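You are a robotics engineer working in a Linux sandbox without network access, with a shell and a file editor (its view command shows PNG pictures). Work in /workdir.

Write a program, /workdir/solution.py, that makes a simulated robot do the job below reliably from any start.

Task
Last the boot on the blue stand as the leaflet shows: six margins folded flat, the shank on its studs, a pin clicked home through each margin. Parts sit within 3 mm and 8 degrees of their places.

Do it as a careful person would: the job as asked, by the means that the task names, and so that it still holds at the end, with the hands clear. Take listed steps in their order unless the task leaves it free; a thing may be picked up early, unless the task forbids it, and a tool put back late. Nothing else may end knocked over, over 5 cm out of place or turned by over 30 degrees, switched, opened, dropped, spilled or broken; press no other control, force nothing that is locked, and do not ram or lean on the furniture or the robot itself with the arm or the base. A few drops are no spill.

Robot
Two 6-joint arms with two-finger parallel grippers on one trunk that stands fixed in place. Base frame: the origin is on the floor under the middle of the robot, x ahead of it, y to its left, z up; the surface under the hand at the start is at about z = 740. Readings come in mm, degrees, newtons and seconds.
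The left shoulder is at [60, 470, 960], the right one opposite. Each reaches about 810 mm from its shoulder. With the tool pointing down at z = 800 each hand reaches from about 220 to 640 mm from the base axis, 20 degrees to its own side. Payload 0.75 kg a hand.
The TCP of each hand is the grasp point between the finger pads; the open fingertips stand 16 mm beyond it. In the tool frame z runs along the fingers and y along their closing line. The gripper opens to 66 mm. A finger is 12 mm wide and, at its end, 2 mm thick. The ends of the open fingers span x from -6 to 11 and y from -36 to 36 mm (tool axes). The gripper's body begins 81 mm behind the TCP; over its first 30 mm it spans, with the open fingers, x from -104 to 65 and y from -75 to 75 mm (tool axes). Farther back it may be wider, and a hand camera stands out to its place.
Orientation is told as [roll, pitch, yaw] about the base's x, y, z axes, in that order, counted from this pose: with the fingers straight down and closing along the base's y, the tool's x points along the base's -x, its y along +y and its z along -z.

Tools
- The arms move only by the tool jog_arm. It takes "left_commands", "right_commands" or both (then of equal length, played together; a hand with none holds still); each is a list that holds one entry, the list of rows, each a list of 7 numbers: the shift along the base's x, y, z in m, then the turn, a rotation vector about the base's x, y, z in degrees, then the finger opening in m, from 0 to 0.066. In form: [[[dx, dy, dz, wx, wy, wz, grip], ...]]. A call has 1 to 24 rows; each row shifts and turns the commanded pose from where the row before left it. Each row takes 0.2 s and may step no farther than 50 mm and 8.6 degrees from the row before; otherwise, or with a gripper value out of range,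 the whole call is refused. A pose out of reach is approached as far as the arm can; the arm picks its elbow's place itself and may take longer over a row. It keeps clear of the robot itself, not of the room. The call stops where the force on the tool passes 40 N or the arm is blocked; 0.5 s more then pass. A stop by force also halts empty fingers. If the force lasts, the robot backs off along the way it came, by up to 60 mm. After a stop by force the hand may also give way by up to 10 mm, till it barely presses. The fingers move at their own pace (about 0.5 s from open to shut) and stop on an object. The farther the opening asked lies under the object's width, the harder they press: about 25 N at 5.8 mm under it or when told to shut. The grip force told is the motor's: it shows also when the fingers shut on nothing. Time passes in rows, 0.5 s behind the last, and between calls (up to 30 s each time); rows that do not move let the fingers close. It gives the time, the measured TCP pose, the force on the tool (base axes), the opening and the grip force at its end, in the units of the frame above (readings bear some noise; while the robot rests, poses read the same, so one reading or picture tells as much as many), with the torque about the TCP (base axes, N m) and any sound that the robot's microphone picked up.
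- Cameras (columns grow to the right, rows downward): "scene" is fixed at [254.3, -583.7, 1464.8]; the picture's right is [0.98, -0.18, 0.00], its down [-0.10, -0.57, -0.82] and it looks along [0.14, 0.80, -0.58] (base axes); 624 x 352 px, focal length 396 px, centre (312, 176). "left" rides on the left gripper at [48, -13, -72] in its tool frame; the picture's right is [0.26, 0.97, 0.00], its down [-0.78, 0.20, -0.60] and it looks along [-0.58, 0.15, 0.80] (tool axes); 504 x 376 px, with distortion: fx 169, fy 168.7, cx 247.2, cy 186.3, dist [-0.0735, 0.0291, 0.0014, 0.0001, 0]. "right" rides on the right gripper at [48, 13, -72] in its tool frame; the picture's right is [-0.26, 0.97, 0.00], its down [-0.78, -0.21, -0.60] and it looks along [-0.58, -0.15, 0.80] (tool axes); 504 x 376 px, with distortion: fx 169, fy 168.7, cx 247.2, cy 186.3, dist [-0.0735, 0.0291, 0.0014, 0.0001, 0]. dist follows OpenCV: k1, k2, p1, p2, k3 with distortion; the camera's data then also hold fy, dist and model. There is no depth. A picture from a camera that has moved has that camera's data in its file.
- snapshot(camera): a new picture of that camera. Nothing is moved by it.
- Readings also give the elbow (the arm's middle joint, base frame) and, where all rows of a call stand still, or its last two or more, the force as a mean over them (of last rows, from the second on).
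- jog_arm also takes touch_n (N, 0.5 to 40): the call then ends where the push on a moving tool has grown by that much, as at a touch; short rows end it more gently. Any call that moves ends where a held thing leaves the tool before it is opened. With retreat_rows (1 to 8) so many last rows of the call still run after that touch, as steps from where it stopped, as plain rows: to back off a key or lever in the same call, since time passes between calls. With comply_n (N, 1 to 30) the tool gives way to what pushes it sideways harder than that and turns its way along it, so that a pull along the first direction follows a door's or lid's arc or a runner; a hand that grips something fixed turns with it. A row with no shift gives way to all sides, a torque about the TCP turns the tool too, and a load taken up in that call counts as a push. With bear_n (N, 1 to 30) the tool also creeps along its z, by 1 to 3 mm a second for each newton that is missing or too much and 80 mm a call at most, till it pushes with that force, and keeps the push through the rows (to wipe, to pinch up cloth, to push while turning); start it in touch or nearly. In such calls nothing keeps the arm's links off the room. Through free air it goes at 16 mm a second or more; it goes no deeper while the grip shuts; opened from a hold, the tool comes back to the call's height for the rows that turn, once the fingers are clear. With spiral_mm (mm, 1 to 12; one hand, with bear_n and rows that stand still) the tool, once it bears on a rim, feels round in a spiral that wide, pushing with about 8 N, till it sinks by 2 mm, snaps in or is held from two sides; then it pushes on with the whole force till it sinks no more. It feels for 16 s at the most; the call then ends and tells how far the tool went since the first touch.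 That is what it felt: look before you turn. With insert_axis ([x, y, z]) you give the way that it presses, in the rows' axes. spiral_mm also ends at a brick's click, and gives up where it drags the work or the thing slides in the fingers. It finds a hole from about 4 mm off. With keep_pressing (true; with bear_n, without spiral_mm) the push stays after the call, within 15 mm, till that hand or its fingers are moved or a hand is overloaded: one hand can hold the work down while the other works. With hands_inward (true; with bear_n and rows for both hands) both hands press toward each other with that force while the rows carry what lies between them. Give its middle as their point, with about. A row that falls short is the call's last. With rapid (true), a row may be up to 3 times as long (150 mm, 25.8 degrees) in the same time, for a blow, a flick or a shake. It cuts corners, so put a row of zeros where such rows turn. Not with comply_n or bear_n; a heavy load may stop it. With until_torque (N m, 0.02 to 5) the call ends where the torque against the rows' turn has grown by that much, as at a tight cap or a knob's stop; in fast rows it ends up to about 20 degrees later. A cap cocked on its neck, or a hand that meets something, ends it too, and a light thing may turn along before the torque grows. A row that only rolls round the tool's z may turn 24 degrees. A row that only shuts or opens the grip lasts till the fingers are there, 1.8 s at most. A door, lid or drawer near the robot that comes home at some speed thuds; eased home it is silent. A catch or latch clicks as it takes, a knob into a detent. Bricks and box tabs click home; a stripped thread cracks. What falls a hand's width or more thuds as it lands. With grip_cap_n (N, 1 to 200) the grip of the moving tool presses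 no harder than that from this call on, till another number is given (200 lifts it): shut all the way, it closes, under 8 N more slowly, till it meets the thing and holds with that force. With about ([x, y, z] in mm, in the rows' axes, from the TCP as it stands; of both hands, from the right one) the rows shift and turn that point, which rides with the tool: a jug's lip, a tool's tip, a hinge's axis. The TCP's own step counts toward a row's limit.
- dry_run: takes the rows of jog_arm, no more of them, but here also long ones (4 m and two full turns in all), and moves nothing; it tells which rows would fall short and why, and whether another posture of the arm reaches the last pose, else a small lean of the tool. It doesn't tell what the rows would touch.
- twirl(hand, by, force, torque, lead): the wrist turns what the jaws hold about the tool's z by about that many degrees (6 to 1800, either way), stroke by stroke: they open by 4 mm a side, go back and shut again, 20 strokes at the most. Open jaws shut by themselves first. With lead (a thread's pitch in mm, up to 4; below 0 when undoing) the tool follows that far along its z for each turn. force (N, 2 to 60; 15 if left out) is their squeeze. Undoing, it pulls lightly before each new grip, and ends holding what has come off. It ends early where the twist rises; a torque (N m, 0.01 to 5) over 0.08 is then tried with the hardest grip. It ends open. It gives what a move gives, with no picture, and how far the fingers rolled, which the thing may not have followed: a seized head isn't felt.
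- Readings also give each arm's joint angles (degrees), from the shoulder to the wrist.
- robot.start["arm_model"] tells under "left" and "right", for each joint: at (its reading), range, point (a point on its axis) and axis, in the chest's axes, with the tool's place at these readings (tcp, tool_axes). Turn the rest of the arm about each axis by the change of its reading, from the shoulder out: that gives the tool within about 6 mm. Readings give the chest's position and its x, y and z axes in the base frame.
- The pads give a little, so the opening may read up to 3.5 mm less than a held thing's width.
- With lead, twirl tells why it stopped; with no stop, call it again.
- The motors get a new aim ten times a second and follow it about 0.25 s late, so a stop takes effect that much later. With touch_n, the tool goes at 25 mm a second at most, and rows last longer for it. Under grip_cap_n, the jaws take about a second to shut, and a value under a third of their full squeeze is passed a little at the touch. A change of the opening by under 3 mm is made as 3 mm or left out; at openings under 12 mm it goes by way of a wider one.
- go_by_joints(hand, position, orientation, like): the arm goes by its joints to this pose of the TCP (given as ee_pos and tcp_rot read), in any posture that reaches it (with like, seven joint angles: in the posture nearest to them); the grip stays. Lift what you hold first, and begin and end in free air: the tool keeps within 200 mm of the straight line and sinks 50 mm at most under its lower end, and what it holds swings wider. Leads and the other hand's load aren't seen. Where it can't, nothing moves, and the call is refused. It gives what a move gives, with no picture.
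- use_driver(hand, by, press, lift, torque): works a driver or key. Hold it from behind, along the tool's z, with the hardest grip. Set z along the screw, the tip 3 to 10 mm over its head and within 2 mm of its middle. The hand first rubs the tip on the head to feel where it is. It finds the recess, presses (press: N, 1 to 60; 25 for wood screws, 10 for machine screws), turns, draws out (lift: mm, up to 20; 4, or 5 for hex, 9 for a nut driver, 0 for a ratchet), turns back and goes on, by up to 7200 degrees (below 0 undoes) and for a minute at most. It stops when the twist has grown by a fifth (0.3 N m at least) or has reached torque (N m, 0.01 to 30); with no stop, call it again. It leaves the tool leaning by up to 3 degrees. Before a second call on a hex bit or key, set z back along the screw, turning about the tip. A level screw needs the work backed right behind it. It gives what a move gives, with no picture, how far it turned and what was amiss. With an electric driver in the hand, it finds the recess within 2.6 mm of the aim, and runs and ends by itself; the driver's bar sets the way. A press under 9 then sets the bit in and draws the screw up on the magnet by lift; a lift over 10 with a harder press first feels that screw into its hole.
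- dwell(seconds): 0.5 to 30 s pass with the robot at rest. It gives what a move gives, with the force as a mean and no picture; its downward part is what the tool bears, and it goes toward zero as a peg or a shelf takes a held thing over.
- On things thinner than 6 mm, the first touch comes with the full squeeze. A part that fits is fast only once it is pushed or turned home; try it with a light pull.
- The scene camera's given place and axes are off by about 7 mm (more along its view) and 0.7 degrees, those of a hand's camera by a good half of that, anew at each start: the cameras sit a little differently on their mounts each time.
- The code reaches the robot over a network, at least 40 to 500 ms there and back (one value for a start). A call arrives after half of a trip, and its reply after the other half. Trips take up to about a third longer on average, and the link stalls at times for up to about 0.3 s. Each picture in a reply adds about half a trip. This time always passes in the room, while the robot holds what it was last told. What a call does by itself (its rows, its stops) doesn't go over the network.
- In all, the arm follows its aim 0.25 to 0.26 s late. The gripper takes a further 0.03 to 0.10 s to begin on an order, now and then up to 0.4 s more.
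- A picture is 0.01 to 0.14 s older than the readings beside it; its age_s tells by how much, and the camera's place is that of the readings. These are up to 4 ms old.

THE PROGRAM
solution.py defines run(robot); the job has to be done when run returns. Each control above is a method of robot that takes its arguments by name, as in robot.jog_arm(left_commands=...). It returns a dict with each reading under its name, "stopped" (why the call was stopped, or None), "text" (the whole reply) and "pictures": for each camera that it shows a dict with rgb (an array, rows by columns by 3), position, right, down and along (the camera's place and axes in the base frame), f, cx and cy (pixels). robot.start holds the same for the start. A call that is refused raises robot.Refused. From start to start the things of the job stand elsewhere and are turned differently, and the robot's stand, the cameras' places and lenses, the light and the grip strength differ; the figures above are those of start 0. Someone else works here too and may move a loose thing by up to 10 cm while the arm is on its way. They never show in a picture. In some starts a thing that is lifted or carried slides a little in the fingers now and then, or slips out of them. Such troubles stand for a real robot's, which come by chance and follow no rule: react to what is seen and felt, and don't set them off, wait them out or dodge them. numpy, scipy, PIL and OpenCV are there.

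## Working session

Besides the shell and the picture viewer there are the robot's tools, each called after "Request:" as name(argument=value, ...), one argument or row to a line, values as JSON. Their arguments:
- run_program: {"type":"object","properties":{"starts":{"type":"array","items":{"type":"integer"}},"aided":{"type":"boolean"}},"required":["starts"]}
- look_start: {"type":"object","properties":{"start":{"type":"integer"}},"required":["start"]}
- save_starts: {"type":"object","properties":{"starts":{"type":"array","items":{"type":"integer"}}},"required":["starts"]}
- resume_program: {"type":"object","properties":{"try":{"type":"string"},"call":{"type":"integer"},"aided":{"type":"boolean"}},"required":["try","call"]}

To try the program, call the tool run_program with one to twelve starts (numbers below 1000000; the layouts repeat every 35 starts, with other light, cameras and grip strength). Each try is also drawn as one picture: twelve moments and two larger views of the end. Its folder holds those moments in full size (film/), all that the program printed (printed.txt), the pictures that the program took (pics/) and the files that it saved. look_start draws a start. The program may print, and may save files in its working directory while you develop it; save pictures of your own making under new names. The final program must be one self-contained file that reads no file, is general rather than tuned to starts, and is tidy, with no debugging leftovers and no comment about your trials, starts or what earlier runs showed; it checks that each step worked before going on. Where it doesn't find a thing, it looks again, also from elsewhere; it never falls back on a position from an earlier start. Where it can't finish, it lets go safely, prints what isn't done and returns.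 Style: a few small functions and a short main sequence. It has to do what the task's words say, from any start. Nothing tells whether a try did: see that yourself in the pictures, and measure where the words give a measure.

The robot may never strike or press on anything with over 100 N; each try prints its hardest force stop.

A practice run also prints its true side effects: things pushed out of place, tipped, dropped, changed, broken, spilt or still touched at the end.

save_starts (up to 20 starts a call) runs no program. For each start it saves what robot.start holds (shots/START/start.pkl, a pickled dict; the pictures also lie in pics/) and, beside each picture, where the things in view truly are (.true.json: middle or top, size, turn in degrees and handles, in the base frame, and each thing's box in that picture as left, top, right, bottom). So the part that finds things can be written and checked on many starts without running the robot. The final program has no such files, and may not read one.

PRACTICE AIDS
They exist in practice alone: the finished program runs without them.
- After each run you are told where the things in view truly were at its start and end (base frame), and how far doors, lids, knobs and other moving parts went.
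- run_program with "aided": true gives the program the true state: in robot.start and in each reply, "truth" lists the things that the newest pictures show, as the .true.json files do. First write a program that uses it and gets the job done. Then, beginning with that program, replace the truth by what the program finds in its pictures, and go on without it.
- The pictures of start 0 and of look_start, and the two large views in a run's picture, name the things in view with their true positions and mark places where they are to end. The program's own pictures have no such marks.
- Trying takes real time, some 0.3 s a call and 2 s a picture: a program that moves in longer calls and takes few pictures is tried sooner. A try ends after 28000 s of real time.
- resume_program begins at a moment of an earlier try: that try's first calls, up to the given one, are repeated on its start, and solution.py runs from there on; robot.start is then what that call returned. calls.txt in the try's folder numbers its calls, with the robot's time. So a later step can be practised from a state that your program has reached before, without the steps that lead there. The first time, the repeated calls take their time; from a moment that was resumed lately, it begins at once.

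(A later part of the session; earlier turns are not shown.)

```bash
cd /workdir && cat src/p6_handle.py
```

```text
# ---------------------------------------------------------------- handling the parts

# rest: how high its middle lies over what bears it; bite: how far the fingertips reach below that; width: the least
# opening of a sound grip; ends: its outermost points; grips: the hand's headings against it and its tilts; ready: the
# grips to set it with.
Kind = namedtuple('Kind', 'name rest bite width ends grips ready grip_cost locate spot berths')
SEAT = np.array([0.35, 19.1, 2.])        # the shank's middle on its studs, told like the boot's boxes
HOVER = 30 * UP                          # where the hand pauses over a grip
HOME = 13.                               # the height of a pin head's middle over the insole once it has clicked


def lean(held):
    """The angle from the tool's x to a held part's axis, towards the tool's z."""
    return bearing(held.axes[::2, 0])


def level_tilt(held):
    """The hand's tilt at which a held part is level."""
    return (80 - lean(held)) % 180 - 80


def pin_berths(room, held):
    """The tool poses that have the held pin home in the next hole."""
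    home = room.boot(DOTS[next_hole(room)] + HOME * UP)
    if not 28 < lean(held) < 66:
        return []
    return [placed(held.at, home, attitude(heading, 90 - lean(held))) for heading in range(-90, 91, 15)]


def shank_berths(room, held):
    """The tool poses that have the held shank on its studs; none if the fingertips would meet the insole first."""
    yaw = bearing(room.boot.axes @ (DOTS[8] - DOTS[7]))
    tools = [placed(held.at, room.boot(SEAT), attitude(yaw + half, level_tilt(held))) for half in (0, 180)]
    return [tool for tool in tools if tool(corner(tool))[2] > SOLE - 2.5]


def next_hole(room):
    return next(k for k in (3, 4, 5, 0, 1, 2) if k not in room.pinned)


def pin_grip_cost(pin, slant, tilt):
    return (((tilt - 12) / 45) ** 2 + min(12 * slant ** 2, 4) + 6 * (slant > 0.5) + 5 * (0.8 < slant < 0.95)
            + in_tray(pin) * (12 * (slant < 0.8) + (max(0, abs(tilt) - 25) / 3) ** 2))


def shank_grip_cost(shank, slant, tilt):
    """Off its rails, slanted fingers ride up over the shank's thin edge."""
    return ((tilt - 12) / 12) ** 2 + (25 if abs(shank.at[2] - RAILS) < 6 else 200) * slant ** 2


PIN = Kind('pin', 6., 5., 9., np.array([[-10, 0, 0], [22, 0, 0]]),
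           list(product((0, 12, 25, 45, 65, 80, 100, 115, 135, 155, 168), (0, 180), range(-35, 56, 10))), [(180, -35)],
           pin_grip_cost, lambda room, pin: locate_pin(room, pin.at), spot_pin, pin_berths)
SHANK = Kind('shank', 2., 3.5, 11., np.array([[-48, 0, 0], [48, 0, 0]]),
             list(product((0, 15, 30, 150, 165), (0, 180), range(-10, 41, 5))), [(0, 15), (180, 15)],
             shank_grip_cost, locate_shank, spot_shank, shank_berths)


def upright(part):
    return abs(part.axes[2, 0]) > 0.8


def grip_pose(kind, part, skew, tilt):
    """The tool pose for a grip at this angle to a part: by its sides or, at about a right angle, by its ends.
    The fingertips reach well past a pin that stands."""
    depth = (kind.bite + 2 * upright(part) - TIP_EDGE[0] * abs(np.sin(tilt * RAD))) / np.cos(tilt * RAD)
    endwise = abs(np.sin(skew * RAD) * part.axes[:2, 0] @ part.axes[:2, 0]) > 0.8
    axes = attitude(bearing(part.axes[:, 0]) + skew, tilt)
    return placed(TIP - depth * UP, part(kind.ends.mean(0) * endwise) + 4 * upright(part) * axes[:, 2] * [1, 1, 0], axes)


def gape(tool, part):
    """How far the fingers open for a grip."""
    return np.clip(10 + 38 * abs(part.axes[:, 0] @ tool.axes[:, 1]), 26, 44)


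def in_hand(tool, part):
    """A part's pose in the tool frame once the pads have centred and squared it, unless they hold it by its ends."""
    local = tool.inverse() * part
    return local if abs(local.axes[1, 0]) > 0.9 else Pose(local.at * [1, 0, 1], ry(-bearing(local.axes[::2, 0])))


def easiest_berth(room, kind, held):
    distance = room.obstacles()
    return min(((strain(room.left, tool.moved(7 * UP), distance, 20), tool) for tool in kind.berths(room, held)),
               key=lambda option: option[0], default=(np.inf, None))


def grip_options(room, kind, part):
    """Cost, arm, tool pose, and whether the part can be set from that grip without being laid down again."""
    distance, clear = room.obstacles(but=part.at), (1 + max(0, TABLE + kind.rest - part.at[2])) * UP
    grips = product(range(0, 180, 15), (0, 180), (-35, 35, 45, 55)) if upright(part) else kind.grips
    for (skew, half, tilt), arm in product(grips, room.arms):
        tool = grip_pose(kind, part, skew + half, tilt)
        opening = gape(tool, part)
        cost = strain(arm, tool.moved(clear), distance, opening) / 2
        if cost < np.inf:
            closing = np.linspace(opening, 20 if opening > 40 else 12, 4)[1:]
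            cost += max(strain(arm, tool.moved(clear), distance, width) for width in closing) / 2
            cost += strain(arm, tool.moved(HOVER), distance, opening) / 2
            cost += kind.grip_cost(part, abs(part.axes[:, 0] @ tool.axes[:, 1]), tilt)
            cost += sum(6 for bad in room.mishaps if norm(bad.at - tool.at) < 20 and norm(rotvec(bad.axes @ tool.axes.T)) < 18)
            cost += 2 - 2 * unit(tool.axes[:2, 2]) @ unit((part.at - arm.shoulder)[:2]) if upright(part) else 0
            held = in_hand(tool, part)
            yield cost + 8 + (max(0, -35 - level_tilt(held), level_tilt(held) - 55) / 4) ** 2, arm, tool, False
            if arm is room.left and opening < 28:
                yield cost + easiest_berth(room, kind, held)[0] / 2, arm, tool, True


def check_hold(arm):
    if arm.width < arm.kind.width:
        raise Trouble('the %s has slipped' % arm.kind.name)


def look_at_hold(arm):
    """Make sure that the part is still in the fingers, and see how far along it has slid."""
    check_hold(arm)
    part = arm.tool * arm.held
    slide = part.inverse()(arm.kind.spot(arm.snap(), part, part.axes).at)[0]
    arm.held = arm.held.moved(slide * arm.held.axes[:, 0])


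def leverage(room, spot, pin):
    """The share of a push at this spot that keeps the block from tipping when the pin is pulled."""
    held, pulled = (np.r_[at[:2] + [52, 120], [52, 30] - at[:2]] for at in room.block.inverse()([spot, pin]))
    return (held / pulled.clip(1)).min()


def hold_block(arm, room, pin):
    """Press the block down with the shut fingers, near a pin and clear of the other hand."""
    distance, spots = room.obstacles(arm=room.other(arm)), room.block(level_grid(np.array([0, -86, 2]), (42, 28), 7.))
    tools = [placed(TIP, at, attitude(*hold)) for at in spots.reshape(-1, 3)
             if norm(at - pin) > 20 and leverage(room, at, pin) > 0.45
             for hold in product(range(-100, 101, 20), range(15, 66, 10))]
    _, tool = cheapest(((strain(arm, tool, distance, 0) + strain(arm, tool.moved(HOVER), distance, 0)
                         + 6 / leverage(room, tool(TIP), pin) ** 2, tool) for tool in tools),
                       'the %s hand does not reach the block' % arm.side)
    arm.opening = 0.
    drive(arm, room, tool.moved(HOVER))
    arm.glide(tool.moved(3 * UP))
    if abs(arm.touch(corner(tool)) - RAILS) > 6:
        raise Trouble('the block is not where it was')
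    arm.press(-27 * UP, corner(tool))


def pull_out(arm, room, pin):
    """Grip a pin that stands in the held-down block and pull steadily; let go if it stays or the block tips.
    Gives its new pose."""
    helper = room.other(arm)
    hold_block(helper, room, pin.at)
    arm.grip(0)
    held, level = arm.tool.inverse() * pin, helper.tool(TIP)[2]
    for force in np.linspace(10, 24, 24):
        arm.press(force * UP, held.at)
        helper.send([], hold=20)
        arm.send([], hold=1)
        tipped, risen = helper.tool(TIP)[2] > level + 4, arm.tool(held.at)[2] > pin.at[2] + 16
        if tipped or risen:
            break
    if tipped or not risen:
        arm.touch(held.at, 4.)
        let_go(arm)
    helper.rise(15)
    return arm.tool * held


def take(arm, room, kind, part, tool):
    """Pick a part up after a last look at it; off the rails the fingertips feel for its height. False for a poor grip."""
    room.mishaps.append(tool)
    arm.opening = gape(tool, part)
    travel(arm, room, tool.moved(HOVER))
    seen = kind.spot(arm.snap(), part, tool.axes if upright(part) else rz(bearing(part.axes[:, 0])))
    tool, tip = tool.moved(seen.at - part.at), corner(tool)
    arm.glide(tool.moved(10 * UP))
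    arm.settle(tool.moved(10 * UP))
    arm.glide(tool.moved(UP), step=3, touching=True)
    if abs(seen.at[2] - RAILS) > 6 and abs(seen.axes[2, 0]) < 0.1:
        seen = Pose(np.r_[seen.at[:2], arm.touch(tip) + kind.rest], seen.axes)
        arm.press(-2 * UP, tip, ahead=0.)
    else:
        arm.settle(tool, within=0.6)
    if room.block and upright(seen) and RAILS < seen.at[2] < RAILS + 30 and seen.axes[2, 0] < 0:
        seen = pull_out(arm, room, seen)
    elif arm.tool(tip)[2] < max(tool(tip)[2], TABLE) + 3.5:
        arm.grip(0)
    if arm.opening or arm.width < kind.width:
        arm.grip(gape(tool, part))
        arm.glide(arm.tool.moved(HOVER), step=8)
        return False
    arm.kind, arm.held = kind, in_hand(arm.tool, seen)
    room.pins = [pin for pin in room.pins if norm(pin - part.at) > 14]
    arm.glide(arm.tool.moved(HOVER), step=8)
    check_hold(arm)
    room.mishaps.pop()
    return True


def let_go(arm, play=15):
    arm.relax()
    arm.grip(arm.width + play)
    arm.held = None
    arm.glide(arm.tool.moved(HOVER), step=8)


def laying_options(arm, room):
    """Cost and tool pose for laying the held part on a free spot, best a roomy one, where the left hand gets a good grip."""
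    distance, kind, held = room.obstacles(), arm.kind, arm.held
    around = level_grid(kind.ends.mean(0), (kind.ends[1, 0] - kind.ends.mean(0)[0] + 26, 28), 14.).reshape(-1, 3)
    for x, y, heading, share in product(range(-150, 51, 33), range(-410, 81, 35), range(-180, 180, 20), (1, 0.75)):
        spot = room.boot([x, y, TABLE - SOLE + kind.rest])
        tool = placed(held.at, spot, attitude(heading, np.clip(level_tilt(held), -38, 58)))
        tool = tool.moved(max(0, TABLE - tool(corner(tool))[2]) * UP)
        part = Pose(spot, rz(bearing(tool.axes @ held.axes[:, 0])))
        within_reach = max(stretch(arm, tool), stretch(room.left, tool) - 130) < 590
        if within_reach and distance(part(around * share)).min() > kind.rest - 0.1:
            onward = min(strain(room.left, grip_pose(kind, part, *grip).moved(UP), distance, 26) for grip in kind.ready)
            aside = max(room.overhang(end) for end in part(around)) / 10 + ((y + 150) / 200) ** 2 + 60 * (1 - share)
            yield min(onward, 200) + aside + strain(arm, tool.moved(2 * UP), distance, 26), tool


def lay_down(arm, room):
    """Lay the held part on the table. Gives its pose there."""
    _, tool = cheapest(laying_options(arm, room), 'there is no free spot on the table')
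    travel(arm, room, tool.moved(HOVER))
    arm.glide(tool.moved(3 * UP))
    arm.touch(TIP, 4.)
    at = arm.tool * arm.held
    part = Pose(np.r_[at.at[:2], TABLE + arm.kind.rest], rz(bearing(at.axes[:, 0])))
    let_go(arm)
    if arm.kind is PIN:
        room.pins.append(part.at)
    return part


def fetch(room, kind, part):
    """Get a part into the left hand so that it can be set, by way of the table if need be."""
    for _ in range(5):
        _, arm, tool, ready = cheapest(grip_options(room, kind, part), 'no hand gets a grip on the %s' % kind.name)
        if take(arm, room, kind, part, tool):
            if ready and arm.width < 15 and easiest_berth(room, kind, arm.held)[0] < np.inf:
                return
            part = lay_down(arm, room)
        part = kind.locate(room, part)
    raise Trouble('the left hand gets no good grip on the %s' % kind.name)


# ---------------------------------------------------------------- raking in pins that lie out of reach

REACH = 685.      # how far from its shoulder, seen from above, the right hand grips a pin with ease


def beyond_reach(room, at):
    return norm((at - room.right.shoulder)[:2]) - REACH


def far_pins(room):
    """The pins on the table behind the boot that lie at the end of the right hand's reach, or beyond it."""
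    return [pin for pin in room.pins if pin[0] > room.boot.at[0] + 55 and pin[2] < TRAY and beyond_reach(room, pin) > -25]


def shift_block(room, way):
    """Push the block this far along itself: nearer by the wall of its tray, or back by its near side."""
    arm, distance, block = room.right, room.obstacles(), room.block
    options, wall = [], (-36, -8) if way < 0 else (-132, -13)
    for x, aside, tilt in product(range(-15, 16, 5), range(-60, 1, 10), range(15, 46, 5)):
        tool = placed(TIP, block([x, *wall]), attitude(bearing(-block.axes[:, 0]) + aside, tilt))
        options.append((strain(arm, tool, distance, 0) + (x / 5) ** 2 + (aside / 20) ** 2, tool))
    _, tool = cheapest(options, 'the right hand does not reach the block')
    arm.opening = 0.
    travel(arm, room, tool.moved(HOVER))
    arm.glide(tool.moved(10 * UP))
    arm.settle(tool.moved(10 * UP))
    for gone in (0, way + 6 * np.sign(way), way - 2 * np.sign(way)):
        arm.glide(tool.moved(gone * block.axes[:, 1]), step=3, touching=True)
    room.block = block.moved(way * block.axes[:, 1])
    arm.rise()


def take_rake(room):
    """Grip the shank by one end, so aslant that it will hang from the outstretched hand. Gives the pose of that grip."""
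    arm, shank, distance = room.right, locate_shank(room, room.shank), room.obstacles()
    tools = [grip_pose(SHANK, shank, half, -42).moved(39 * rz(half) @ shank.axes[:, 0] - 3 * UP) for half in (0, 180)]
    _, tool = cheapest(((strain(arm, tool.moved(6 * UP), distance, 26), tool) for tool in tools),
                       'the shank cannot serve as a rake')
    if not take(arm, room, SHANK, shank, tool):
        raise Trouble('the right hand gets no grip on the end of the shank')
    return shank * arm.held.inverse()


def stroke_options(room, pin, end):
    """Cost, the tool pose that has the rake's end on the table behind a pin, and the pull from there."""
    arm, distance, floor = room.right, room.obstacles(but=pin), np.r_[pin[:2], TABLE + 2]

    def outcome(pull):
        track = np.linspace(floor, floor + pull, 6)[:, None] + level_grid(ORIGIN, (18, 18), 6.).reshape(-1, 3)
        crowded = np.mean(distance(track.reshape(-1, 3)).reshape(6, -1) < 1.9, 1)
        return 150 * crowded.mean() + 60 * crowded[-1] + max(0, beyond_reach(room, pin + pull)) / 4 + norm(pull) / 100
    for way in (-rz(angle)[:, 0] for angle in range(20, 111, 5)):
        pull = min((way * length for length in range(40, 111, 10)), key=outcome)
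        worth = outcome(pull)
        for aside, tilt, behind in product(range(-30, 31, 10), (60, 64, 68, 72), (24, 18, 14, 11, 8)):
            tool = placed(end, floor - behind * way, attitude(bearing(-way) + aside, tilt))
            cost = strain(arm, tool, distance, 12) + strain(arm, tool.moved(pull + behind * way), distance, 12) / 2
            cost += (aside / 12) ** 2 + ((tilt - 60) / 6) ** 2 + ((24 - behind) / 4) ** 2
            yield cost + worth, tool, pull + behind * way


def rake(room, pin):
    """Draw a pin nearer with three strokes side by side, as far as there is room and the rake stays firm in the grip."""
    arm, distance = room.right, room.obstacles(but=pin)
    end = max(arm.held(SHANK.ends), key=lambda point: point[2])
    _, tool, pull = cheapest(stroke_options(room, pin, end), 'the rake does not reach the pin')
    travel(arm, room, tool.moved(HOVER + pull / 3))
    for aside in (0, 12, -12):
        start = tool.moved(aside * np.cross(UP, unit(pull)))
        clear = distance(np.linspace(start(end), tool(end) + pull, 12)).min() > 1.9
        if aside == 0 or clear and joints_for(arm.shoulder, start) is not None:
            arm.glide(start.moved(22 * UP))
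            arm.settle(start.moved(22 * UP), end, 1.)
            arm.glide(start.moved(2 * UP), step=3, touching=True)
            sunk = TABLE - arm.touch(end, 3.)
            arm.relax()
            arm.glide(tool.moved(pull - min(sunk, 6) * UP), step=3, touching=True)
            arm.rise(22)
            check_hold(arm)
            if sunk > 6:
                return


def put_back(room, grip):
    """Set the held part down where it was taken."""
    arm = room.right
    travel(arm, room, grip.moved(HOVER))
    arm.glide(grip.moved(8 * UP))
    arm.settle(grip.moved(8 * UP))
    arm.glide(grip.moved(UP), step=3, touching=True)
    let_go(arm)


def gather(room):
    """Lay the far pins nearer, while the shank is still free to rake in those that no hand gets.
    A block that leaves no room within reach behind it is first drawn a little nearer."""
    while room.gatherings < 12 and far_pins(room):
        room.gatherings += 1
        pin = locate_pin(room, far_pins(room)[0])
        cost, arm, tool, _ = min(grip_options(room, PIN, pin), key=lambda option: option[0], default=[np.inf] * 4)
        if cost < 30:
            if take(arm, room, PIN, pin, tool):
                lay_down(arm, room)
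            continue
        if room.block and not room.block_home and beyond_reach(room, room.block([0, 30, 0])) > -35:
            room.block_home = room.block
            shift_block(room, -30)
        else:
            grip = take_rake(room)
            rake(room, pin.at)
            put_back(room, grip)
        look_round(room)


def return_block(room):
    """Push the block back to the place that it was drawn from."""
    for _ in range(3):
        look_round(room)
        way = room.block.inverse()(room.block_home.at)[1]
        if way < 12:
            return
        shift_block(room, way)
    raise Trouble('the block is not back in its place')
```

```bash
cd /workdir && cat src/p7_job.py
```

```text
# ---------------------------------------------------------------- the steps of the job

# Where each margin is folded: on its hinge and beside its eyelet, in which a fingertip would catch.
HINGES = np.array([[-39.4, -43, 2], [-34.6, 10, 2], [-31.8, 43, 2], [38.6, -43, 2], [35, 10, 2], [32.4, 43, 2]])


def shut_fingers_over(room, places):
    """Bring the left hand's shut fingers over the first of these places. Gives tool axes that suit them all."""
    arm, distance = room.left, room.obstacles(but=places[-1])
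    _, axes = cheapest(((sum(strain(arm, placed(TIP, at + 28 * UP, attitude(heading, tilt)), distance, 0) for at in places)
                         + ((tilt - 12) / 12) ** 2 + (heading / 60) ** 2, attitude(heading, tilt))
                        for heading, tilt in product(range(-90, 46, 15), range(5, 36, 10))),
                       'the left hand does not reach the sole')
    over = placed(TIP, places[0] + 28 * UP, axes)
    if arm.opening == 0 and norm(arm.tool.at - over.at) < 130 and norm(rotvec(arm.tool.axes @ axes.T)) < 20:
        arm.glide(over, step=15)
    else:
        travel(arm, room, over)
        arm.grip(0)
    arm.settle(over, within=1.5)
    return axes


def fold(room, k):
    """Sweep a margin over with the shut fingers and press it down. True if it then lies low."""
    arm, inward = room.left, np.array([-np.sign(HINGES[k, 0]), 0, 0])
    outside, over, down = (room.boot(HINGES[k] + ahead * inward + height * UP)
                           for ahead, height in ((-15, 10), (6, 10), (12, 5)))
    axes = shut_fingers_over(room, [outside, down])
    tip = corner(arm.tool)
    arm.glide(placed(TIP, outside, axes), step=4)
    arm.glide(placed(TIP, over, axes), step=4, touching=True)
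    arm.glide(placed(tip, down, axes), step=4, touching=True)
    arm.touch(tip)
    arm.press(-14 * UP, tip)
    height = arm.tool(tip)[2] - SOLE
    arm.rise(36)
    return height < 5


def covered(room, view, k):
    """Whether a margin covers the white insole to both sides of its hole."""
    grey = view.colours(room.boot(np.array([[DOTS[k] + [0, y, 2] for y in (-12, -8, 8, 12)],
                                            [[x, y, 0] for x in (-8, 8) for y in (-88, -80)]]))).mean(2)
    return np.median(grey[0]) < 0.6 * np.median(grey[1])


def fold_side(room, margins):
    for _ in range(3):
        low = [fold(room, k) for k in margins]
        view = look(room.left, room, room.boot([0, -10, 0]), 150, held_like(-80, 10), 15)
        margins = [k for k, flat in zip(margins, low) if not (flat and covered(room, view, k))]
        if not margins:
            return
    raise Trouble('a margin will not lie flat')


def seek(room, clear, sinks):
    """Carry the held part to its berth and set it down from this height, at the likeliest spot left, till it sinks.
    A shank that keeps going low without being caught sits too high in the fingers."""
    arm = room.left
    _, berth = easiest_berth(room, arm.kind, arm.held)
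    home, drift, uncaught = berth(arm.held.at), np.zeros(3), 0
    spots = level_grid(ORIGIN, (10, 5), 0.5).reshape(-1, 3)
    odds = (1 + norm(spots / [3.5, 2, 1]) ** 2) ** -2.5
    spots = spots @ rz(bearing(berth.axes[:, 1]) - 90).T
    travel(arm, room, berth.moved((clear + 20) * UP))
    for count in range(20):
        if count % 4 == 0:
            look_at_hold(arm)
        point = arm.held(arm.kind.ends[1] * (arm.kind is PIN))
        hole = placed(arm.held.at, home, berth.axes)(point)
        spot = spots[((norm(spots[:, None] - spots) < 1.6) @ odds).argmax()]
        over = placed(point, hole + spot - drift + (clear + 2) * UP, berth.axes)
        arm.glide(over.moved(UP), step=4)
        arm.settle(over, point, 0.7)
        if norm(arm.tool(point) - over(point)) > 5:
            raise Trouble('the %s is held up over its place' % arm.kind.name)
        arm.glide(placed(point, over(point) - 5 * UP, arm.tool.axes), step=2, touching=True)
        sunk = sinks(arm, point, hole[2])
        landed = (arm.tool(point) - hole) * [1, 1, 0]
        if sunk and (arm.kind is PIN or caught(arm)):
            return
        odds, drift = odds * (1 - 0.9 * np.exp(-(norm(spots - landed) / 1.8) ** 4)), drift + (landed - spot).clip(-2, 2) / 2
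        arm.rise(7)
        check_hold(arm)
        uncaught += sunk
        if uncaught > 2:
            break
    raise Trouble('the %s does not go in' % arm.kind.name)


def shank_sinks(arm, point, seat):
    return arm.touch(point, 5.) - seat < 3.8


def caught(arm):
    """Whether the studs hold the shank. On their tips it can be pushed to and fro."""
    along, places = arm.tool.axes @ arm.held.axes[:, 0], []
    for way in (1, -1, 1):
        arm.press(5 * way * along - 4 * UP, arm.held.at, ahead=1.)
        places.append(arm.tool(arm.held.at) @ along)
    return np.ptp(places) < 3


def push_straight(arm, point, axis, force):
    """Push down with a point of the tool, and steer it back to an upright axis: a pin that cocks in its hole jams."""
    aside = (axis - arm.tool(point)) * [1, 1, 0]
    arm.press(force * (aside / 28 - UP), point, aside=aside)


def click_in(arm, point, axis, least, floor=-np.inf):
    """Push a pin harder and harder and rock it round its axis. True once it has clicked or, since a click may go
    unheard, once it stands straight under a full push with the point of the tool below `floor`."""
    pushes = [(force, ORIGIN) for force in range(least, 25, 3)]
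    pushes += [(force, 2 * rz(way + 15 * force)[:, 0]) for force in (24, 27) for way in (0, 180, 90, 270)]
    for force, aside in pushes:
        push_straight(arm, point, axis + aside, force)
        if arm.clicked:
            arm.press(-min(force, 21) * UP, point)
            return True
        at = arm.tool(point)
        if arm.stopped or norm(at - axis) > 10:
            break
        if force >= 24 and norm((at - axis)[:2]) < 3 and floor - 4 < at[2] < floor:
            return True
    return False


def pin_sinks(arm, point, home):
    """Push harder while the pin's point is deeper than it could be beside the hole. A slide in the grip is allowed for."""
    start = arm.tool(point)
    for force, deep in ((6, 9.8), (9, 9.8), (12, 6.3)):
        arm.press(-force * UP, point)
        if arm.clicked:
            break
        if force == 12:
            arm.relax()
            look_at_hold(arm)
        at = arm.tool(arm.held(PIN.ends[1]))
        if at[2] - home > deep or norm((at - start)[:2]) > 4.5:
            return False
    if click_in(arm, point, arm.tool(point), 15):
        return True
    arm.relax()
    look_at_hold(arm)
    return arm.tool(arm.held(PIN.ends[1]))[2] - home < 6.3


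def finger_on(room, at):
    """Rest the lower corner of the shut fingers on something whose top is at this place. Gives that corner."""
    arm = room.left
    axes = shut_fingers_over(room, [at])
    tip = corner(arm.tool)
    arm.glide(placed(tip, at + 6 * UP, axes))
    arm.settle(placed(tip, at + 6 * UP, axes), tip)
    arm.touch(tip)
    return tip


def press_on(room, at, force):
    room.left.press(-force * UP, finger_on(room, at))
    room.left.rise()


def stud_shows(view, at):
    """Whether the brass of a stud stands out from the steel round this place."""
    patches = (view.colours(level_grid(at, half, 0.5)) for half in ((1.5, 1.5), (5, 7)))
    stud, ground = ((patch[..., :2].mean(2) - patch[..., 2]) / (patch.mean(2) + 30) for patch in patches)
    return stud.max() - np.median(ground) > 0.1


def set_shank(room):
    fetch(room, SHANK, locate_shank(room, room.shank))
    seek(room, 7, shank_sinks)
    let_go(room.left, 7)
    press_on(room, room.boot(SEAT + 3 * UP), 10)
    views = list(boot_views(room))
    seat = Pose(room.boot(SEAT), room.boot.axes @ rz(-90))
    score, _ = best_shank(views, seat, (2.5, 2), 0.5, range(2), range(-2, 3, 2))
    studded = all(any(stud_shows(view, room.boot(stud + 2 * UP)) for view in views) for stud in DOTS[7:])
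    if score < 1.6 or not studded:
        raise Trouble('the shank is not on its studs')
    room.seated = True


def next_pin(room):
    """The pose of the pin to go for. One left on the sole comes first; those on the block, which may shift, come last."""
    def rank(pin):
        return pin[2] < SOLE, sum(norm(pin - tried) < 15 for tried in room.tried), pin[2] > TRAY - 1, pin[0]
    if not room.pins:
        raise Trouble('no more pins are to be seen')
    at = min(room.pins, key=rank)
    room.tried.append(at)
    return locate_pin(room, at)


def stands_over(pin, home):
    return upright(pin) and norm((pin.at - home)[:2]) < 5 and abs(pin.at[2] - home[2]) < 9


def push_in(room, pin):
    """Fetch a pin and push it into the next hole."""
    fetch(room, PIN, pin)
    room.left.clicked = False
    seek(room, 11.5, pin_sinks)
    let_go(room.left)


def press_home(room, home):
    """Press on a pin that stands in its hole, till it is home."""
    arm, top = room.left, home + 12 * UP
    room.pins.append(home + 3 * UP)
    if not stands_over(locate_pin(room, room.pins[-1]), home):
        raise Trouble('the pin does not stand in its hole')
    done = click_in(arm, finger_on(room, top), top, 6, floor=home[2] + 10.6)
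    arm.rise()
    if not done:
        raise Trouble('the pin has not clicked')


def set_pin(room):
    hole, pin = next_hole(room), next_pin(room)
    home = room.boot(DOTS[hole] + HOME * UP)
    if not stands_over(pin, home):
        push_in(room, pin)
    if not room.left.clicked:
        press_home(room, home)
    room.pins = [pin for pin in room.pins if norm(pin - home) > 14]
    room.pinned.append(hole)
    room.left.clicked = False


def inspect(room):
    """Look at the finished work, and press again on a pin that stands high."""
    seen = triangulate(list(boot_views(room)))
    for hole in room.pinned:
        home = room.boot(DOTS[hole] + HOME * UP)
        pin = min(seen, key=lambda at: norm(at - home), default=ORIGIN)
        if norm(pin - home) > 12:
            print('the pin in hole %d has clicked, but the last look does not show it' % (hole + 1))
        elif pin[2] - home[2] > 2.5:
            press_on(room, home + 12 * UP, 18)


def prepare(room):
    survey(room, calibrate(room))


def free_hands(room):
    """Lay down whatever is held and take the hands away."""
    for arm in room.arms:
        arm.relax()
        if joints_for(arm.shoulder, arm.tool.moved(HOVER)) is not None:
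            arm.glide(arm.tool.moved(HOVER))
    for arm in room.arms:
        if arm.held:
            lay_down(arm, room)
        park(arm, room)


def persist(step, room, *details, attempts=8):
    """Do a step; when it goes wrong, free the hands, look round and begin it again."""
    for attempt in range(1, attempts + 1):
        try:
            if attempt > 1:
                room.rounds += 1
                free_hands(room)
                if room.shank:
                    look_round(room)
            return step(room, *details)
        except Trouble as trouble:
            print('%s, attempt %d: %s' % (step.__name__, attempt, trouble))
            if attempt == attempts:
                raise


def left_to_do(room):
    steps_left = {'folding the margins': not room.folded, 'the shank': not room.seated,
                  '%d of the pins' % (6 - len(room.pinned)): len(room.pinned) < 6, 'putting the block back': room.block_home}
    return [step for step, left in steps_left.items() if left]


def run(robot):
    room = Room(robot)
    try:
        persist(prepare, room, attempts=3)
        persist(fold_side, room, [0, 1, 2])
        persist(fold_side, room, [3, 4, 5])
        room.folded = True
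        persist(gather, room, attempts=13)
        persist(set_shank, room)
        for _ in range(6):
            persist(set_pin, room)
        inspect(room)
        if room.block_home:
            persist(return_block, room, attempts=2)
    except Exception as trouble:
        print('Stopped: %s. Not done: %s.' % (trouble, ', '.join(left_to_do(room)) or 'the last check'))
    try:
        persist(free_hands, room, attempts=3)
    except (Trouble, robot.Refused) as trouble:
        print('The hands are not parked, as %s.' % trouble)
```

Request:
run_program(
  starts=[1063,1064,1065,1066,1067,1068,1069,1070,1071,1072,1073,1074],
)

```text
start 1063: the program ran to its end; ended at 1033 s after 548 calls; force stops 0; side effects: none; picture: runs/051_start1063/film.png
truly, at the start (base frame, mm): steel shank middle [443.0, 30.0, 762.0], turned -90.0 degrees; red lasting pin middle [265.0, 95.0, 746.0], turned 114.0 degrees; red lasting pin middle [281.0, 214.0, 746.0], turned 103.0 degrees; red lasting pin middle [302.0, 140.0, 746.0], turned -18.0 degrees; red lasting pin middle [363.0, -125.0, 746.0], turned 73.0 degrees; red lasting pin middle [487.0, -93.0, 746.0], turned 105.0 degrees; red lasting pin middle [536.0, 67.0, 746.0], turned 6.0 degrees; near ball margin middle [374.0, 221.0, 926.0], turned to 77.9 degrees (shut 0.0, open 80.0); near waist margin middle [380.0, 274.0, 926.0], turned to 75.9 degrees (shut 0.0, open 80.0); far ball margin middle [450.0, 221.0, 926.0], turned to 76.6 degrees (shut 0.0, open 80.0); near heel margin middle [384.0, 327.0, 926.0], turned to 77.1 degrees (shut 0.0, open 80.0); far waist margin middle [446.0, 274.0, 926.0], turned to 74.1 degrees (shut 0.0, open 80.0); far heel margin middle [442.0, 327.0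, 926.0], turned to 74.5 degrees (shut 0.0, open 80.0); pin block middle [398.0, 30.0, 750.0], turned -90.0 degrees; orange heel lift middle [410.0, -220.0, 744.0], turned -88.0 degrees; brown heel lift middle [319.0, -310.0, 744.0], turned -100.0 degrees
truly, at the end (base frame, mm): steel shank middle [413.0, 294.0, 919.0], turned 90.0 degrees; red lasting pin middle [440.0, 222.0, 923.0], turned 85.0 degrees; red lasting pin middle [437.0, 274.0, 923.0], turned 99.0 degrees; red lasting pin middle [433.0, 326.0, 923.0], turned 100.0 degrees; red lasting pin middle [389.0, 274.0, 923.0], turned 78.0 degrees; red lasting pin middle [393.0, 327.0, 923.0], turned 89.0 degrees; red lasting pin middle [384.0, 221.0, 923.0], turned 97.0 degrees; near heel margin middle [391.0, 327.0, 917.0], turned to -0.0 degrees (shut 0.0, open 80.0); far heel margin middle [436.0, 327.0, 917.0], turned to -0.0 degrees (shut 0.0, open 80.0); near waist margin middle [387.0, 273.0, 917.0], turned to -0.0 degrees (shut 0.0, open 80.0); far waist margin middle [439.0, 273.0, 917.0], turned to -0.0 degrees (shut 0.0, open 80.0); near ball margin middle [382.0, 221.0, 917.0], turned to -0.0 degrees (shut 0.0, open 80.0); press bar middle [288.0, -495.0, 746.0], turned -90.0 degrees; far ball margin middle [443.0, 221.0, 917.0], turned to -0.0 degrees (shut 0.0, open 80.0); brown heel lift middle [319.0, -310.0, 744.0], turned -100.0 degrees; orange flannel middle [355.0, 659.0, 759.0], its own corners [[269.0, 655.0, 741.0], [362.0, 591.0, 742.0], [458.0, 658.0, 742.0], [292.0, 747.0, 745.0]], 30% lying open
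truly, parts that move: near ball margin turns from 0 (shut) to 80 (open) degrees: 77.9 at the start, -0 to 77.9 on the way, -0 at the end; near waist margin turns from 0 (shut) to 80 (open) degrees: 75.9 at the start, -0 to 75.9 on the way, -0 at the end; far ball margin turns from 0 (shut) to 80 (open) degrees: 76.6 at the start, -0 to 76.6 on the way, -0 at the end; near heel margin turns from 0 (shut) to 80 (open) degrees: 77.1 at the start, -0 to 77.1 on the way, -0 at the end; far waist margin turns from 0 (shut) to 80 (open) degrees: 74.1 at the start, -0 to 74.1 on the way, -0 at the end; far heel margin turns from 0 (shut) to 80 (open) degrees: 74.5 at the start, -0 to 74.5 on the way, -0 at the end

start 1064: the program ran to its end; ended at 1043 s after 576 calls; force stops 0; side effects: none; picture: runs/051_start1064/film.png
truly, at the start (base frame, mm): steel shank middle [455.0, -21.0, 762.0], turned -89.0 degrees; red lasting pin middle [377.0, 66.0, 750.0], turned -67.0 degrees; red lasting pin middle [254.0, -23.0, 746.0], turned -87.0 degrees; red lasting pin middle [293.0, 144.0, 746.0], turned 48.0 degrees; red lasting pin middle [311.0, -116.0, 746.0], turned -155.0 degrees; near ball margin middle [374.0, 171.0, 926.0], turned to 77.9 degrees (shut 0.0, open 80.0); near waist margin middle [380.0, 224.0, 926.0], turned to 75.9 degrees (shut 0.0, open 80.0); near heel margin middle [384.0, 277.0, 926.0], turned to 77.1 degrees (shut 0.0, open 80.0); far waist margin middle [446.0, 224.0, 926.0], turned to 74.1 degrees (shut 0.0, open 80.0); far ball margin middle [450.0, 171.0, 926.0], turned to 76.6 degrees (shut 0.0, open 80.0); far heel margin middle [442.0, 277.0, 926.0], turned to 74.5 degrees (shut 0.0, open 80.0); pin block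 middle [410.0, -21.0, 750.0], turned -89.0 degrees; orange heel lift middle [410.0, -270.0, 744.0], turned -88.0 degrees
truly, at the end (base frame, mm): steel shank middle [413.0, 244.0, 919.0], turned 89.0 degrees; red lasting pin middle [384.0, 171.0, 923.0], turned 97.0 degrees; red lasting pin middle [393.0, 276.0, 923.0], turned 97.0 degrees; red lasting pin middle [440.0, 172.0, 923.0], turned 104.0 degrees; red lasting pin middle [433.0, 277.0, 923.0], turned 84.0 degrees; red lasting pin middle [437.0, 224.0, 923.0], turned 106.0 degrees; red lasting pin middle [389.0, 224.0, 923.0], turned 78.0 degrees; near heel margin middle [391.0, 277.0, 917.0], turned to -0.0 degrees (shut 0.0, open 80.0); far heel margin middle [435.0, 277.0, 917.0], turned to -0.0 degrees (shut 0.0, open 80.0); near waist margin middle [387.0, 223.0, 917.0], turned to -0.0 degrees (shut 0.0, open 80.0); far waist margin middle [439.0, 223.0, 917.0], turned to -0.0 degrees (shut 0.0, open 80.0); press bar middle [288.0, -545.0, 746.0], turned -90.0 degrees; brown heel lift middle [319.0, -360.0, 744.0], turned -100.0 degrees; orange flannel middle [354.0, 609.0, 759.0], its own corners [[269.0, 605.0, 741.0], [362.0, 541.0, 742.0], [458.0, 608.0, 742.0], [292.0, 697.0, 745.0]], 30% lying open; near ball margin middle [382.0, 171.0, 918.0], turned to 0.0 degrees (shut 0.0, open 80.0); far ball margin middle [443.0, 171.0, 917.0], turned to -0.0 degrees (shut 0.0, open 80.0)
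truly, parts that move: near ball margin turns from 0 (shut) to 80 (open) degrees: 77.9 at the start, -0 to 77.9 on the way, 0 at the end; near waist margin turns from 0 (shut) to 80 (open) degrees: 75.9 at the start, -0 to 75.9 on the way, -0 at the end; near heel margin turns from 0 (shut) to 80 (open) degrees: 77.1 at the start, -0 to 77.1 on the way, -0 at the end; far waist margin turns from 0 (shut) to 80 (open) degrees: 74.1 at the start, -0 to 74.1 on the way, -0 at the end; far ball margin turns from 0 (shut) to 80 (open) degrees: 76.6 at the start, -0 to 76.6 on the way, -0 at the end; far heel margin turns from 0 (shut) to 80 (open) degrees: 74.5 at the start, -0 to 74.5 on the way, -0 at the end

start 1065: the program ran to its end; ended at 1051 s after 608 calls; force stops 0; side effects: none; picture: runs/051_start1065/film.png
truly, at the start (base frame, mm): steel shank middle [469.0, -16.0, 762.0], turned -89.0 degrees; red lasting pin middle [434.0, -166.0, 746.0], turned -65.0 degrees; red lasting pin middle [534.0, -54.0, 746.0], turned 65.0 degrees; red lasting pin middle [547.0, -157.0, 746.0], turned 55.0 degrees; red lasting pin middle [537.0, 45.0, 746.0], turned 14.0 degrees; red lasting pin middle [364.0, 161.0, 746.0], turned -122.0 degrees; red lasting pin middle [547.0, 9.0, 746.0], turned 22.0 degrees; near ball margin middle [424.0, 171.0, 926.0], turned to 77.9 degrees (shut 0.0, open 80.0); near waist margin middle [430.0, 224.0, 926.0], turned to 75.9 degrees (shut 0.0, open 80.0); near heel margin middle [434.0, 277.0, 926.0], turned to 77.1 degrees (shut 0.0, open 80.0); far ball margin middle [500.0, 171.0, 926.0], turned to 76.6 degrees (shut 0.0, open 80.0); far waist margin middle [496.0, 224.0, 926.0], turned to 74.1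 degrees (shut 0.0, open 80.0); far heel margin middle [492.0, 277.0, 926.0], turned to 74.5 degrees (shut 0.0, open 80.0); pin block middle [424.0, -17.0, 750.0], turned -89.0 degrees; orange heel lift middle [460.0, -270.0, 744.0], turned -88.0 degrees; brown heel lift middle [369.0, -360.0, 744.0], turned -100.0 degrees
truly, at the end (base frame, mm): steel shank middle [464.0, 243.0, 919.0], turned -90.0 degrees; red lasting pin middle [434.0, 171.0, 923.0], turned 83.0 degrees; red lasting pin middle [439.0, 224.0, 923.0], turned 88.0 degrees; red lasting pin middle [443.0, 277.0, 923.0], turned 101.0 degrees; red lasting pin middle [490.0, 171.0, 923.0], turned 76.0 degrees; red lasting pin middle [483.0, 277.0, 923.0], turned 92.0 degrees; red lasting pin middle [487.0, 224.0, 923.0], turned 79.0 degrees; near heel margin middle [441.0, 277.0, 917.0], turned to -0.0 degrees (shut 0.0, open 80.0); far heel margin middle [485.0, 277.0, 917.0], turned to -0.0 degrees (shut 0.0, open 80.0); near waist margin middle [437.0, 223.0, 917.0], turned to -0.0 degrees (shut 0.0, open 80.0); orange flannel middle [404.0, 609.0, 759.0], its own corners [[319.0, 605.0, 741.0], [412.0, 541.0, 742.0], [508.0, 608.0, 742.0], [342.0, 697.0, 745.0]], 30% lying open; far waist margin middle [489.0, 223.0, 917.0], turned to -0.0 degrees (shut 0.0, open 80.0); press bar middle [338.0, -545.0, 746.0], turned -90.0 degrees; near ball margin middle [432.0, 171.0, 917.0], turned to -0.0 degrees (shut 0.0, open 80.0); brown heel lift middle [369.0, -360.0, 744.0], turned -100.0 degrees; far ball margin middle [493.0, 171.0, 917.0], turned to -0.0 degrees (shut 0.0, open 80.0)
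truly, parts that move: near ball margin turns from 0 (shut) to 80 (open) degrees: 77.9 at the start, -0 to 77.9 on the way, -0 at the end; near waist margin turns from 0 (shut) to 80 (open) degrees: 75.9 at the start, -0 to 75.9 on the way, -0 at the end; near heel margin turns from 0 (shut) to 80 (open) degrees: 77.1 at the start, -0 to 77.1 on the way, -0 at the end; far ball margin turns from 0 (shut) to 80 (open) degrees: 76.6 at the start, -0 to 76.6 on the way, -0 at the end; far waist margin turns from 0 (shut) to 80 (open) degrees: 74.1 at the start, -0 to 74.1 on the way, -0 at the end; far heel margin turns from 0 (shut) to 80 (open) degrees: 74.5 at the start, -0 to 74.5 on the way, -0 at the end

start 1066: the program ran to its end; ended at 1130 s after 517 calls; force stops 0; side effects: none; picture: runs/051_start1066/film.png
truly, at the start (base frame, mm): steel shank middle [478.0, 6.0, 762.0], turned -91.0 degrees; red lasting pin middle [418.0, -135.0, 746.0], turned 178.0 degrees; red lasting pin middle [285.0, -35.0, 746.0], turned -175.0 degrees; red lasting pin middle [295.0, 2.0, 746.0], turned 151.0 degrees; red lasting pin middle [392.0, -85.0, 746.0], turned 134.0 degrees; red lasting pin middle [256.0, 185.0, 746.0], turned 82.0 degrees; red lasting pin middle [332.0, -146.0, 746.0], turned -107.0 degrees; near ball margin middle [374.0, 171.0, 926.0], turned to 77.9 degrees (shut 0.0, open 80.0); near waist margin middle [380.0, 224.0, 926.0], turned to 75.9 degrees (shut 0.0, open 80.0); far ball margin middle [450.0, 171.0, 926.0], turned to 76.6 degrees (shut 0.0, open 80.0); near heel margin middle [384.0, 277.0, 926.0], turned to 77.1 degrees (shut 0.0, open 80.0); far waist margin middle [446.0, 224.0, 926.0], turned to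 74.1 degrees (shut 0.0, open 80.0); far heel margin middle [442.0, 277.0, 926.0], turned to 74.5 degrees (shut 0.0, open 80.0); pin block middle [433.0, 7.0, 750.0], turned -91.0 degrees; orange heel lift middle [410.0, -270.0, 744.0], turned -88.0 degrees
truly, at the end (base frame, mm): steel shank middle [413.0, 244.0, 919.0], turned 90.0 degrees; red lasting pin middle [393.0, 276.0, 923.0], turned 80.0 degrees; red lasting pin middle [437.0, 224.0, 923.0], turned 97.0 degrees; red lasting pin middle [433.0, 277.0, 923.0], turned 83.0 degrees; red lasting pin middle [389.0, 224.0, 923.0], turned 103.0 degrees; red lasting pin middle [441.0, 171.0, 923.0], turned 82.0 degrees; red lasting pin middle [384.0, 171.0, 923.0], turned 100.0 degrees; near heel margin middle [391.0, 277.0, 917.0], turned to -0.0 degrees (shut 0.0, open 80.0); far heel margin middle [435.0, 277.0, 917.0], turned to -0.0 degrees (shut 0.0, open 80.0); near waist margin middle [387.0, 223.0, 917.0], turned to -0.0 degrees (shut 0.0, open 80.0); far waist margin middle [439.0, 223.0, 917.0], turned to -0.0 degrees (shut 0.0, open 80.0); near ball margin middle [382.0, 171.0, 917.0], turned to -0.0 degrees (shut 0.0, open 80.0); press bar middle [288.0, -545.0, 746.0], turned -90.0 degrees; brown heel lift middle [319.0, -360.0, 744.0], turned -100.0 degrees; far ball margin middle [443.0, 171.0, 917.0], turned to -0.0 degrees (shut 0.0, open 80.0); orange heel lift middle [410.0, -270.0, 744.0], turned -88.0 degrees
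truly, parts that move: near ball margin turns from 0 (shut) to 80 (open) degrees: 77.9 at the start, -0 to 77.9 on the way, -0 at the end; near waist margin turns from 0 (shut) to 80 (open) degrees: 75.9 at the start, -0 to 75.9 on the way, -0 at the end; far ball margin turns from 0 (shut) to 80 (open) degrees: 76.6 at the start, -0 to 76.6 on the way, -0 at the end; near heel margin turns from 0 (shut) to 80 (open) degrees: 77.1 at the start, -0 to 77.1 on the way, -0 at the end; far waist margin turns from 0 (shut) to 80 (open) degrees: 74.1 at the start, -0 to 74.1 on the way, -0 at the end; far heel margin turns from 0 (shut) to 80 (open) degrees: 74.5 at the start, -0 to 74.5 on the way, -0 at the end

start 1067: the program ran to its end; ended at 2116 s after 1065 calls; force stops 1, the hardest at 40 N; side effects: none; picture: runs/051_start1067/film.png
truly, at the start (base frame, mm): steel shank middle [543.0, -20.0, 762.0], turned -90.0 degrees; red lasting pin middle [356.0, 180.0, 746.0], turned -88.0 degrees; red lasting pin middle [583.0, 60.0, 746.0], turned -174.0 degrees; red lasting pin middle [496.0, -178.0, 746.0], turned -78.0 degrees; red lasting pin middle [509.0, -60.0, 752.0], turned 171.0 degrees; red lasting pin middle [492.0, 10.0, 764.0], turned 173.0 degrees; red lasting pin middle [467.0, -123.0, 746.0], turned 179.0 degrees; near ball margin middle [474.0, 171.0, 926.0], turned to 77.9 degrees (shut 0.0, open 80.0); near waist margin middle [480.0, 224.0, 926.0], turned to 75.9 degrees (shut 0.0, open 80.0); near heel margin middle [484.0, 277.0, 926.0], turned to 77.1 degrees (shut 0.0, open 80.0); far ball margin middle [550.0, 171.0, 926.0], turned to 76.6 degrees (shut 0.0, open 80.0); far waist margin middle [546.0,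 224.0, 926.0], turned to 74.1 degrees (shut 0.0, open 80.0); far heel margin middle [542.0, 277.0, 926.0], turned to 74.5 degrees (shut 0.0, open 80.0); pin block middle [498.0, -20.0, 750.0], turned -90.0 degrees; orange heel lift middle [510.0, -270.0, 744.0], turned -88.0 degrees; brown heel lift middle [419.0, -360.0, 744.0], turned -100.0 degrees
truly, at the end (base frame, mm): steel shank middle [513.0, 243.0, 919.0], turned -90.0 degrees; red lasting pin middle [540.0, 171.0, 923.0], turned 87.0 degrees; red lasting pin middle [537.0, 224.0, 923.0], turned -149.0 degrees; red lasting pin middle [533.0, 276.0, 923.0], turned 164.0 degrees; red lasting pin middle [484.0, 171.0, 923.0], turned 123.0 degrees; press bar middle [388.0, -545.0, 746.0], turned -90.0 degrees; brown heel lift middle [419.0, -360.0, 744.0], turned -100.0 degrees; far heel margin middle [535.0, 277.0, 917.0], turned to -0.0 degrees (shut 0.0, open 80.0); far waist margin middle [539.0, 223.0, 917.0], turned to -0.0 degrees (shut 0.0, open 80.0); near ball margin middle [482.0, 171.0, 917.0], turned to -0.0 degrees (shut 0.0, open 80.0); orange heel lift middle [419.0, -730.0, 744.0], turned -83.0 degrees; far ball margin middle [543.0, 171.0, 917.0], turned to -0.0 degrees (shut 0.0, open 80.0); orange heel lift middle [510.0, -270.0, 744.0], turned -88.0 degrees; cream heel lift middle [600.0, -361.0, 744.0], turned -100.0 degrees
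truly, parts that move: near ball margin turns from 0 (shut) to 80 (open) degrees: 77.9 at the start, -0 to 77.9 on the way, -0 at the end; near waist margin turns from 0 (shut) to 80 (open) degrees: 75.9 at the start, -0 to 75.9 on the way, -0 at the end; near heel margin turns from 0 (shut) to 80 (open) degrees: 77.1 at the start, -0 to 77.1 on the way, -0 at the end; far ball margin turns from 0 (shut) to 80 (open) degrees: 76.6 at the start, -0 to 76.6 on the way, -0 at the end; far waist margin turns from 0 (shut) to 80 (open) degrees: 74.1 at the start, -0 to 74.1 on the way, -0 at the end; far heel margin turns from 0 (shut) to 80 (open) degrees: 74.5 at the start, -0 to 74.5 on the way, -0 at the end
set_shank, attempt 1: the shank has slipped
set_pin, attempt 1: the right hand does not reach the block
set_pin, attempt 1: the right hand does not reach the block

start 1068: the program ran to its end; ended at 1799 s after 852 calls; force stops 0; side effects: none; picture: runs/051_start1068/film.png
truly, at the start (base frame, mm): steel shank middle [493.0, -70.0, 762.0], turned -90.0 degrees; red lasting pin middle [561.0, -187.0, 746.0], turned -151.0 degrees; red lasting pin middle [500.0, -169.0, 746.0], turned 62.0 degrees; red lasting pin middle [300.0, 41.0, 746.0], turned -180.0 degrees; red lasting pin middle [348.0, 60.0, 746.0], turned -13.0 degrees; red lasting pin middle [337.0, -53.0, 746.0], turned 63.0 degrees; near ball margin middle [424.0, 121.0, 926.0], turned to 77.9 degrees (shut 0.0, open 80.0); near waist margin middle [430.0, 174.0, 926.0], turned to 75.9 degrees (shut 0.0, open 80.0); near heel margin middle [434.0, 227.0, 926.0], turned to 77.1 degrees (shut 0.0, open 80.0); far ball margin middle [500.0, 121.0, 926.0], turned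 to 76.6 degrees (shut 0.0, open 80.0); far waist margin middle [496.0, 174.0, 926.0], turned to 74.1 degrees (shut 0.0, open 80.0); far heel margin middle [492.0, 227.0, 926.0], turned to 74.5 degrees (shut 0.0, open 80.0); pin block middle [448.0, -70.0, 750.0], turned -90.0 degrees; orange heel lift middle [460.0, -320.0, 744.0], turned -88.0 degrees; brown heel lift middle [369.0, -410.0, 744.0], turned -100.0 degrees; black top piece middle [548.0, -320.0, 744.0], turned -98.0 degrees
truly, at the end (base frame, mm): steel shank middle [463.0, 194.0, 919.0], turned 90.0 degrees; red lasting pin middle [443.0, 227.0, 923.0], turned 82.0 degrees; red lasting pin middle [439.0, 174.0, 923.0], turned 105.0 degrees; red lasting pin middle [487.0, 174.0, 923.0], turned -173.0 degrees; red lasting pin middle [490.0, 121.0, 923.0], turned 78.0 degrees; red lasting pin middle [434.0, 121.0, 923.0], turned 102.0 degrees; red lasting pin middle [483.0, 227.0, 923.0], turned 80.0 degrees; near heel margin middle [441.0, 227.0, 917.0], turned to -0.0 degrees (shut 0.0, open 80.0); brown heel lift middle [369.0, -410.0, 744.0], turned -100.0 degrees; press bar middle [338.0, -595.0, 746.0], turned -90.0 degrees; orange flannel middle [404.0, 559.0, 759.0], its own corners [[318.0, 555.0, 741.0], [412.0, 491.0, 742.0], [508.0, 558.0, 742.0], [342.0, 647.0, 745.0]], 30% lying open; far heel margin middle [485.0, 227.0, 917.0], turned to -0.0 degrees (shut 0.0, open 80.0); near waist margin middle [437.0, 173.0, 917.0], turned to -0.0 degrees (shut 0.0, open 80.0); orange heel lift middle [460.0, -320.0, 744.0], turned -88.0 degrees; far waist margin middle [489.0, 173.0, 917.0], turned to -0.0 degrees (shut 0.0, open 80.0); near ball margin middle [432.0, 121.0, 917.0], turned to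 -0.0 degrees (shut 0.0, open 80.0)
truly, parts that move: near ball margin turns from 0 (shut) to 80 (open) degrees: 77.9 at the start, -0 to 77.9 on the way, -0 at the end; near waist margin turns from 0 (shut) to 80 (open) degrees: 75.9 at the start, -0 to 75.9 on the way, -0 at the end; near heel margin turns from 0 (shut) to 80 (open) degrees: 77.1 at the start, -0 to 77.1 on the way, -0 at the end; far ball margin turns from 0 (shut) to 80 (open) degrees: 76.6 at the start, -0 to 76.6 on the way, -0 at the end; far waist margin turns from 0 (shut) to 80 (open) degrees: 74.1 at the start, -0 to 74.1 on the way, -0 at the end; far heel margin turns from 0 (shut) to 80 (open) degrees: 74.5 at the start, -0 to 74.5 on the way, -0 at the end
set_shank, attempt 1: the shank is not where it was

start 1069: the program ran to its end; ended at 1898 s after 1036 calls; force stops 0; side effects: none; picture: runs/051_start1069/film.png
truly, at the start (base frame, mm): steel shank middle [547.0, -5.0, 762.0], turned -83.0 degrees; red lasting pin middle [384.0, -32.0, 746.0], turned 30.0 degrees; red lasting pin middle [455.0, -128.0, 746.0], turned -17.0 degrees; red lasting pin middle [644.0, 73.0, 746.0], turned 100.0 degrees; red lasting pin middle [364.0, 5.0, 746.0], turned -5.0 degrees; red lasting pin middle [510.0, 22.0, 752.0], turned 15.0 degrees; red lasting pin middle [350.0, 205.0, 746.0], turned -112.0 degrees; near ball margin middle [474.0, 171.0, 926.0], turned to 77.9 degrees (shut 0.0, open 80.0); near waist margin middle [480.0, 224.0, 926.0], turned to 75.9 degrees (shut 0.0, open 80.0); near heel margin middle [484.0, 277.0, 926.0], turned to 77.1 degrees (shut 0.0, open 80.0); far waist margin middle [546.0, 224.0, 926.0], turned to 74.1 degrees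 (shut 0.0, open 80.0); far ball margin middle [550.0, 171.0, 926.0], turned to 76.6 degrees (shut 0.0, open 80.0); far heel margin middle [542.0, 277.0, 926.0], turned to 74.5 degrees (shut 0.0, open 80.0); pin block middle [502.0, -10.0, 750.0], turned -83.0 degrees
truly, at the end (base frame, mm): steel shank middle [514.0, 244.0, 919.0], turned 90.0 degrees; red lasting pin middle [484.0, 171.0, 923.0], turned -170.0 degrees; near heel margin middle [491.0, 277.0, 917.0], turned to -0.0 degrees (shut 0.0, open 80.0); press bar middle [388.0, -545.0, 746.0], turned -90.0 degrees; far heel margin middle [535.0, 277.0, 917.0], turned to -0.0 degrees (shut 0.0, open 80.0); near waist margin middle [487.0, 223.0, 917.0], turned to -0.0 degrees (shut 0.0, open 80.0); brown heel lift middle [419.0, -360.0, 744.0], turned -100.0 degrees; far waist margin middle [539.0, 223.0, 917.0], turned to -0.0 degrees (shut 0.0, open 80.0); near ball margin middle [482.0, 171.0, 917.0], turned to -0.0 degrees (shut 0.0, open 80.0); orange flannel middle [454.0, 610.0, 759.0], its own corners [[368.0, 605.0, 741.0], [462.0, 541.0, 742.0], [558.0, 608.0, 742.0], [391.0, 697.0, 745.0]], 30% lying open; far ball margin middle [543.0, 171.0, 917.0], turned to -0.0 degrees (shut 0.0, open 80.0); orange heel lift middle [420.0, -730.0, 744.0], turned -83.0 degrees; orange heel lift middle [510.0, -270.0, 744.0], turned -88.0 degrees
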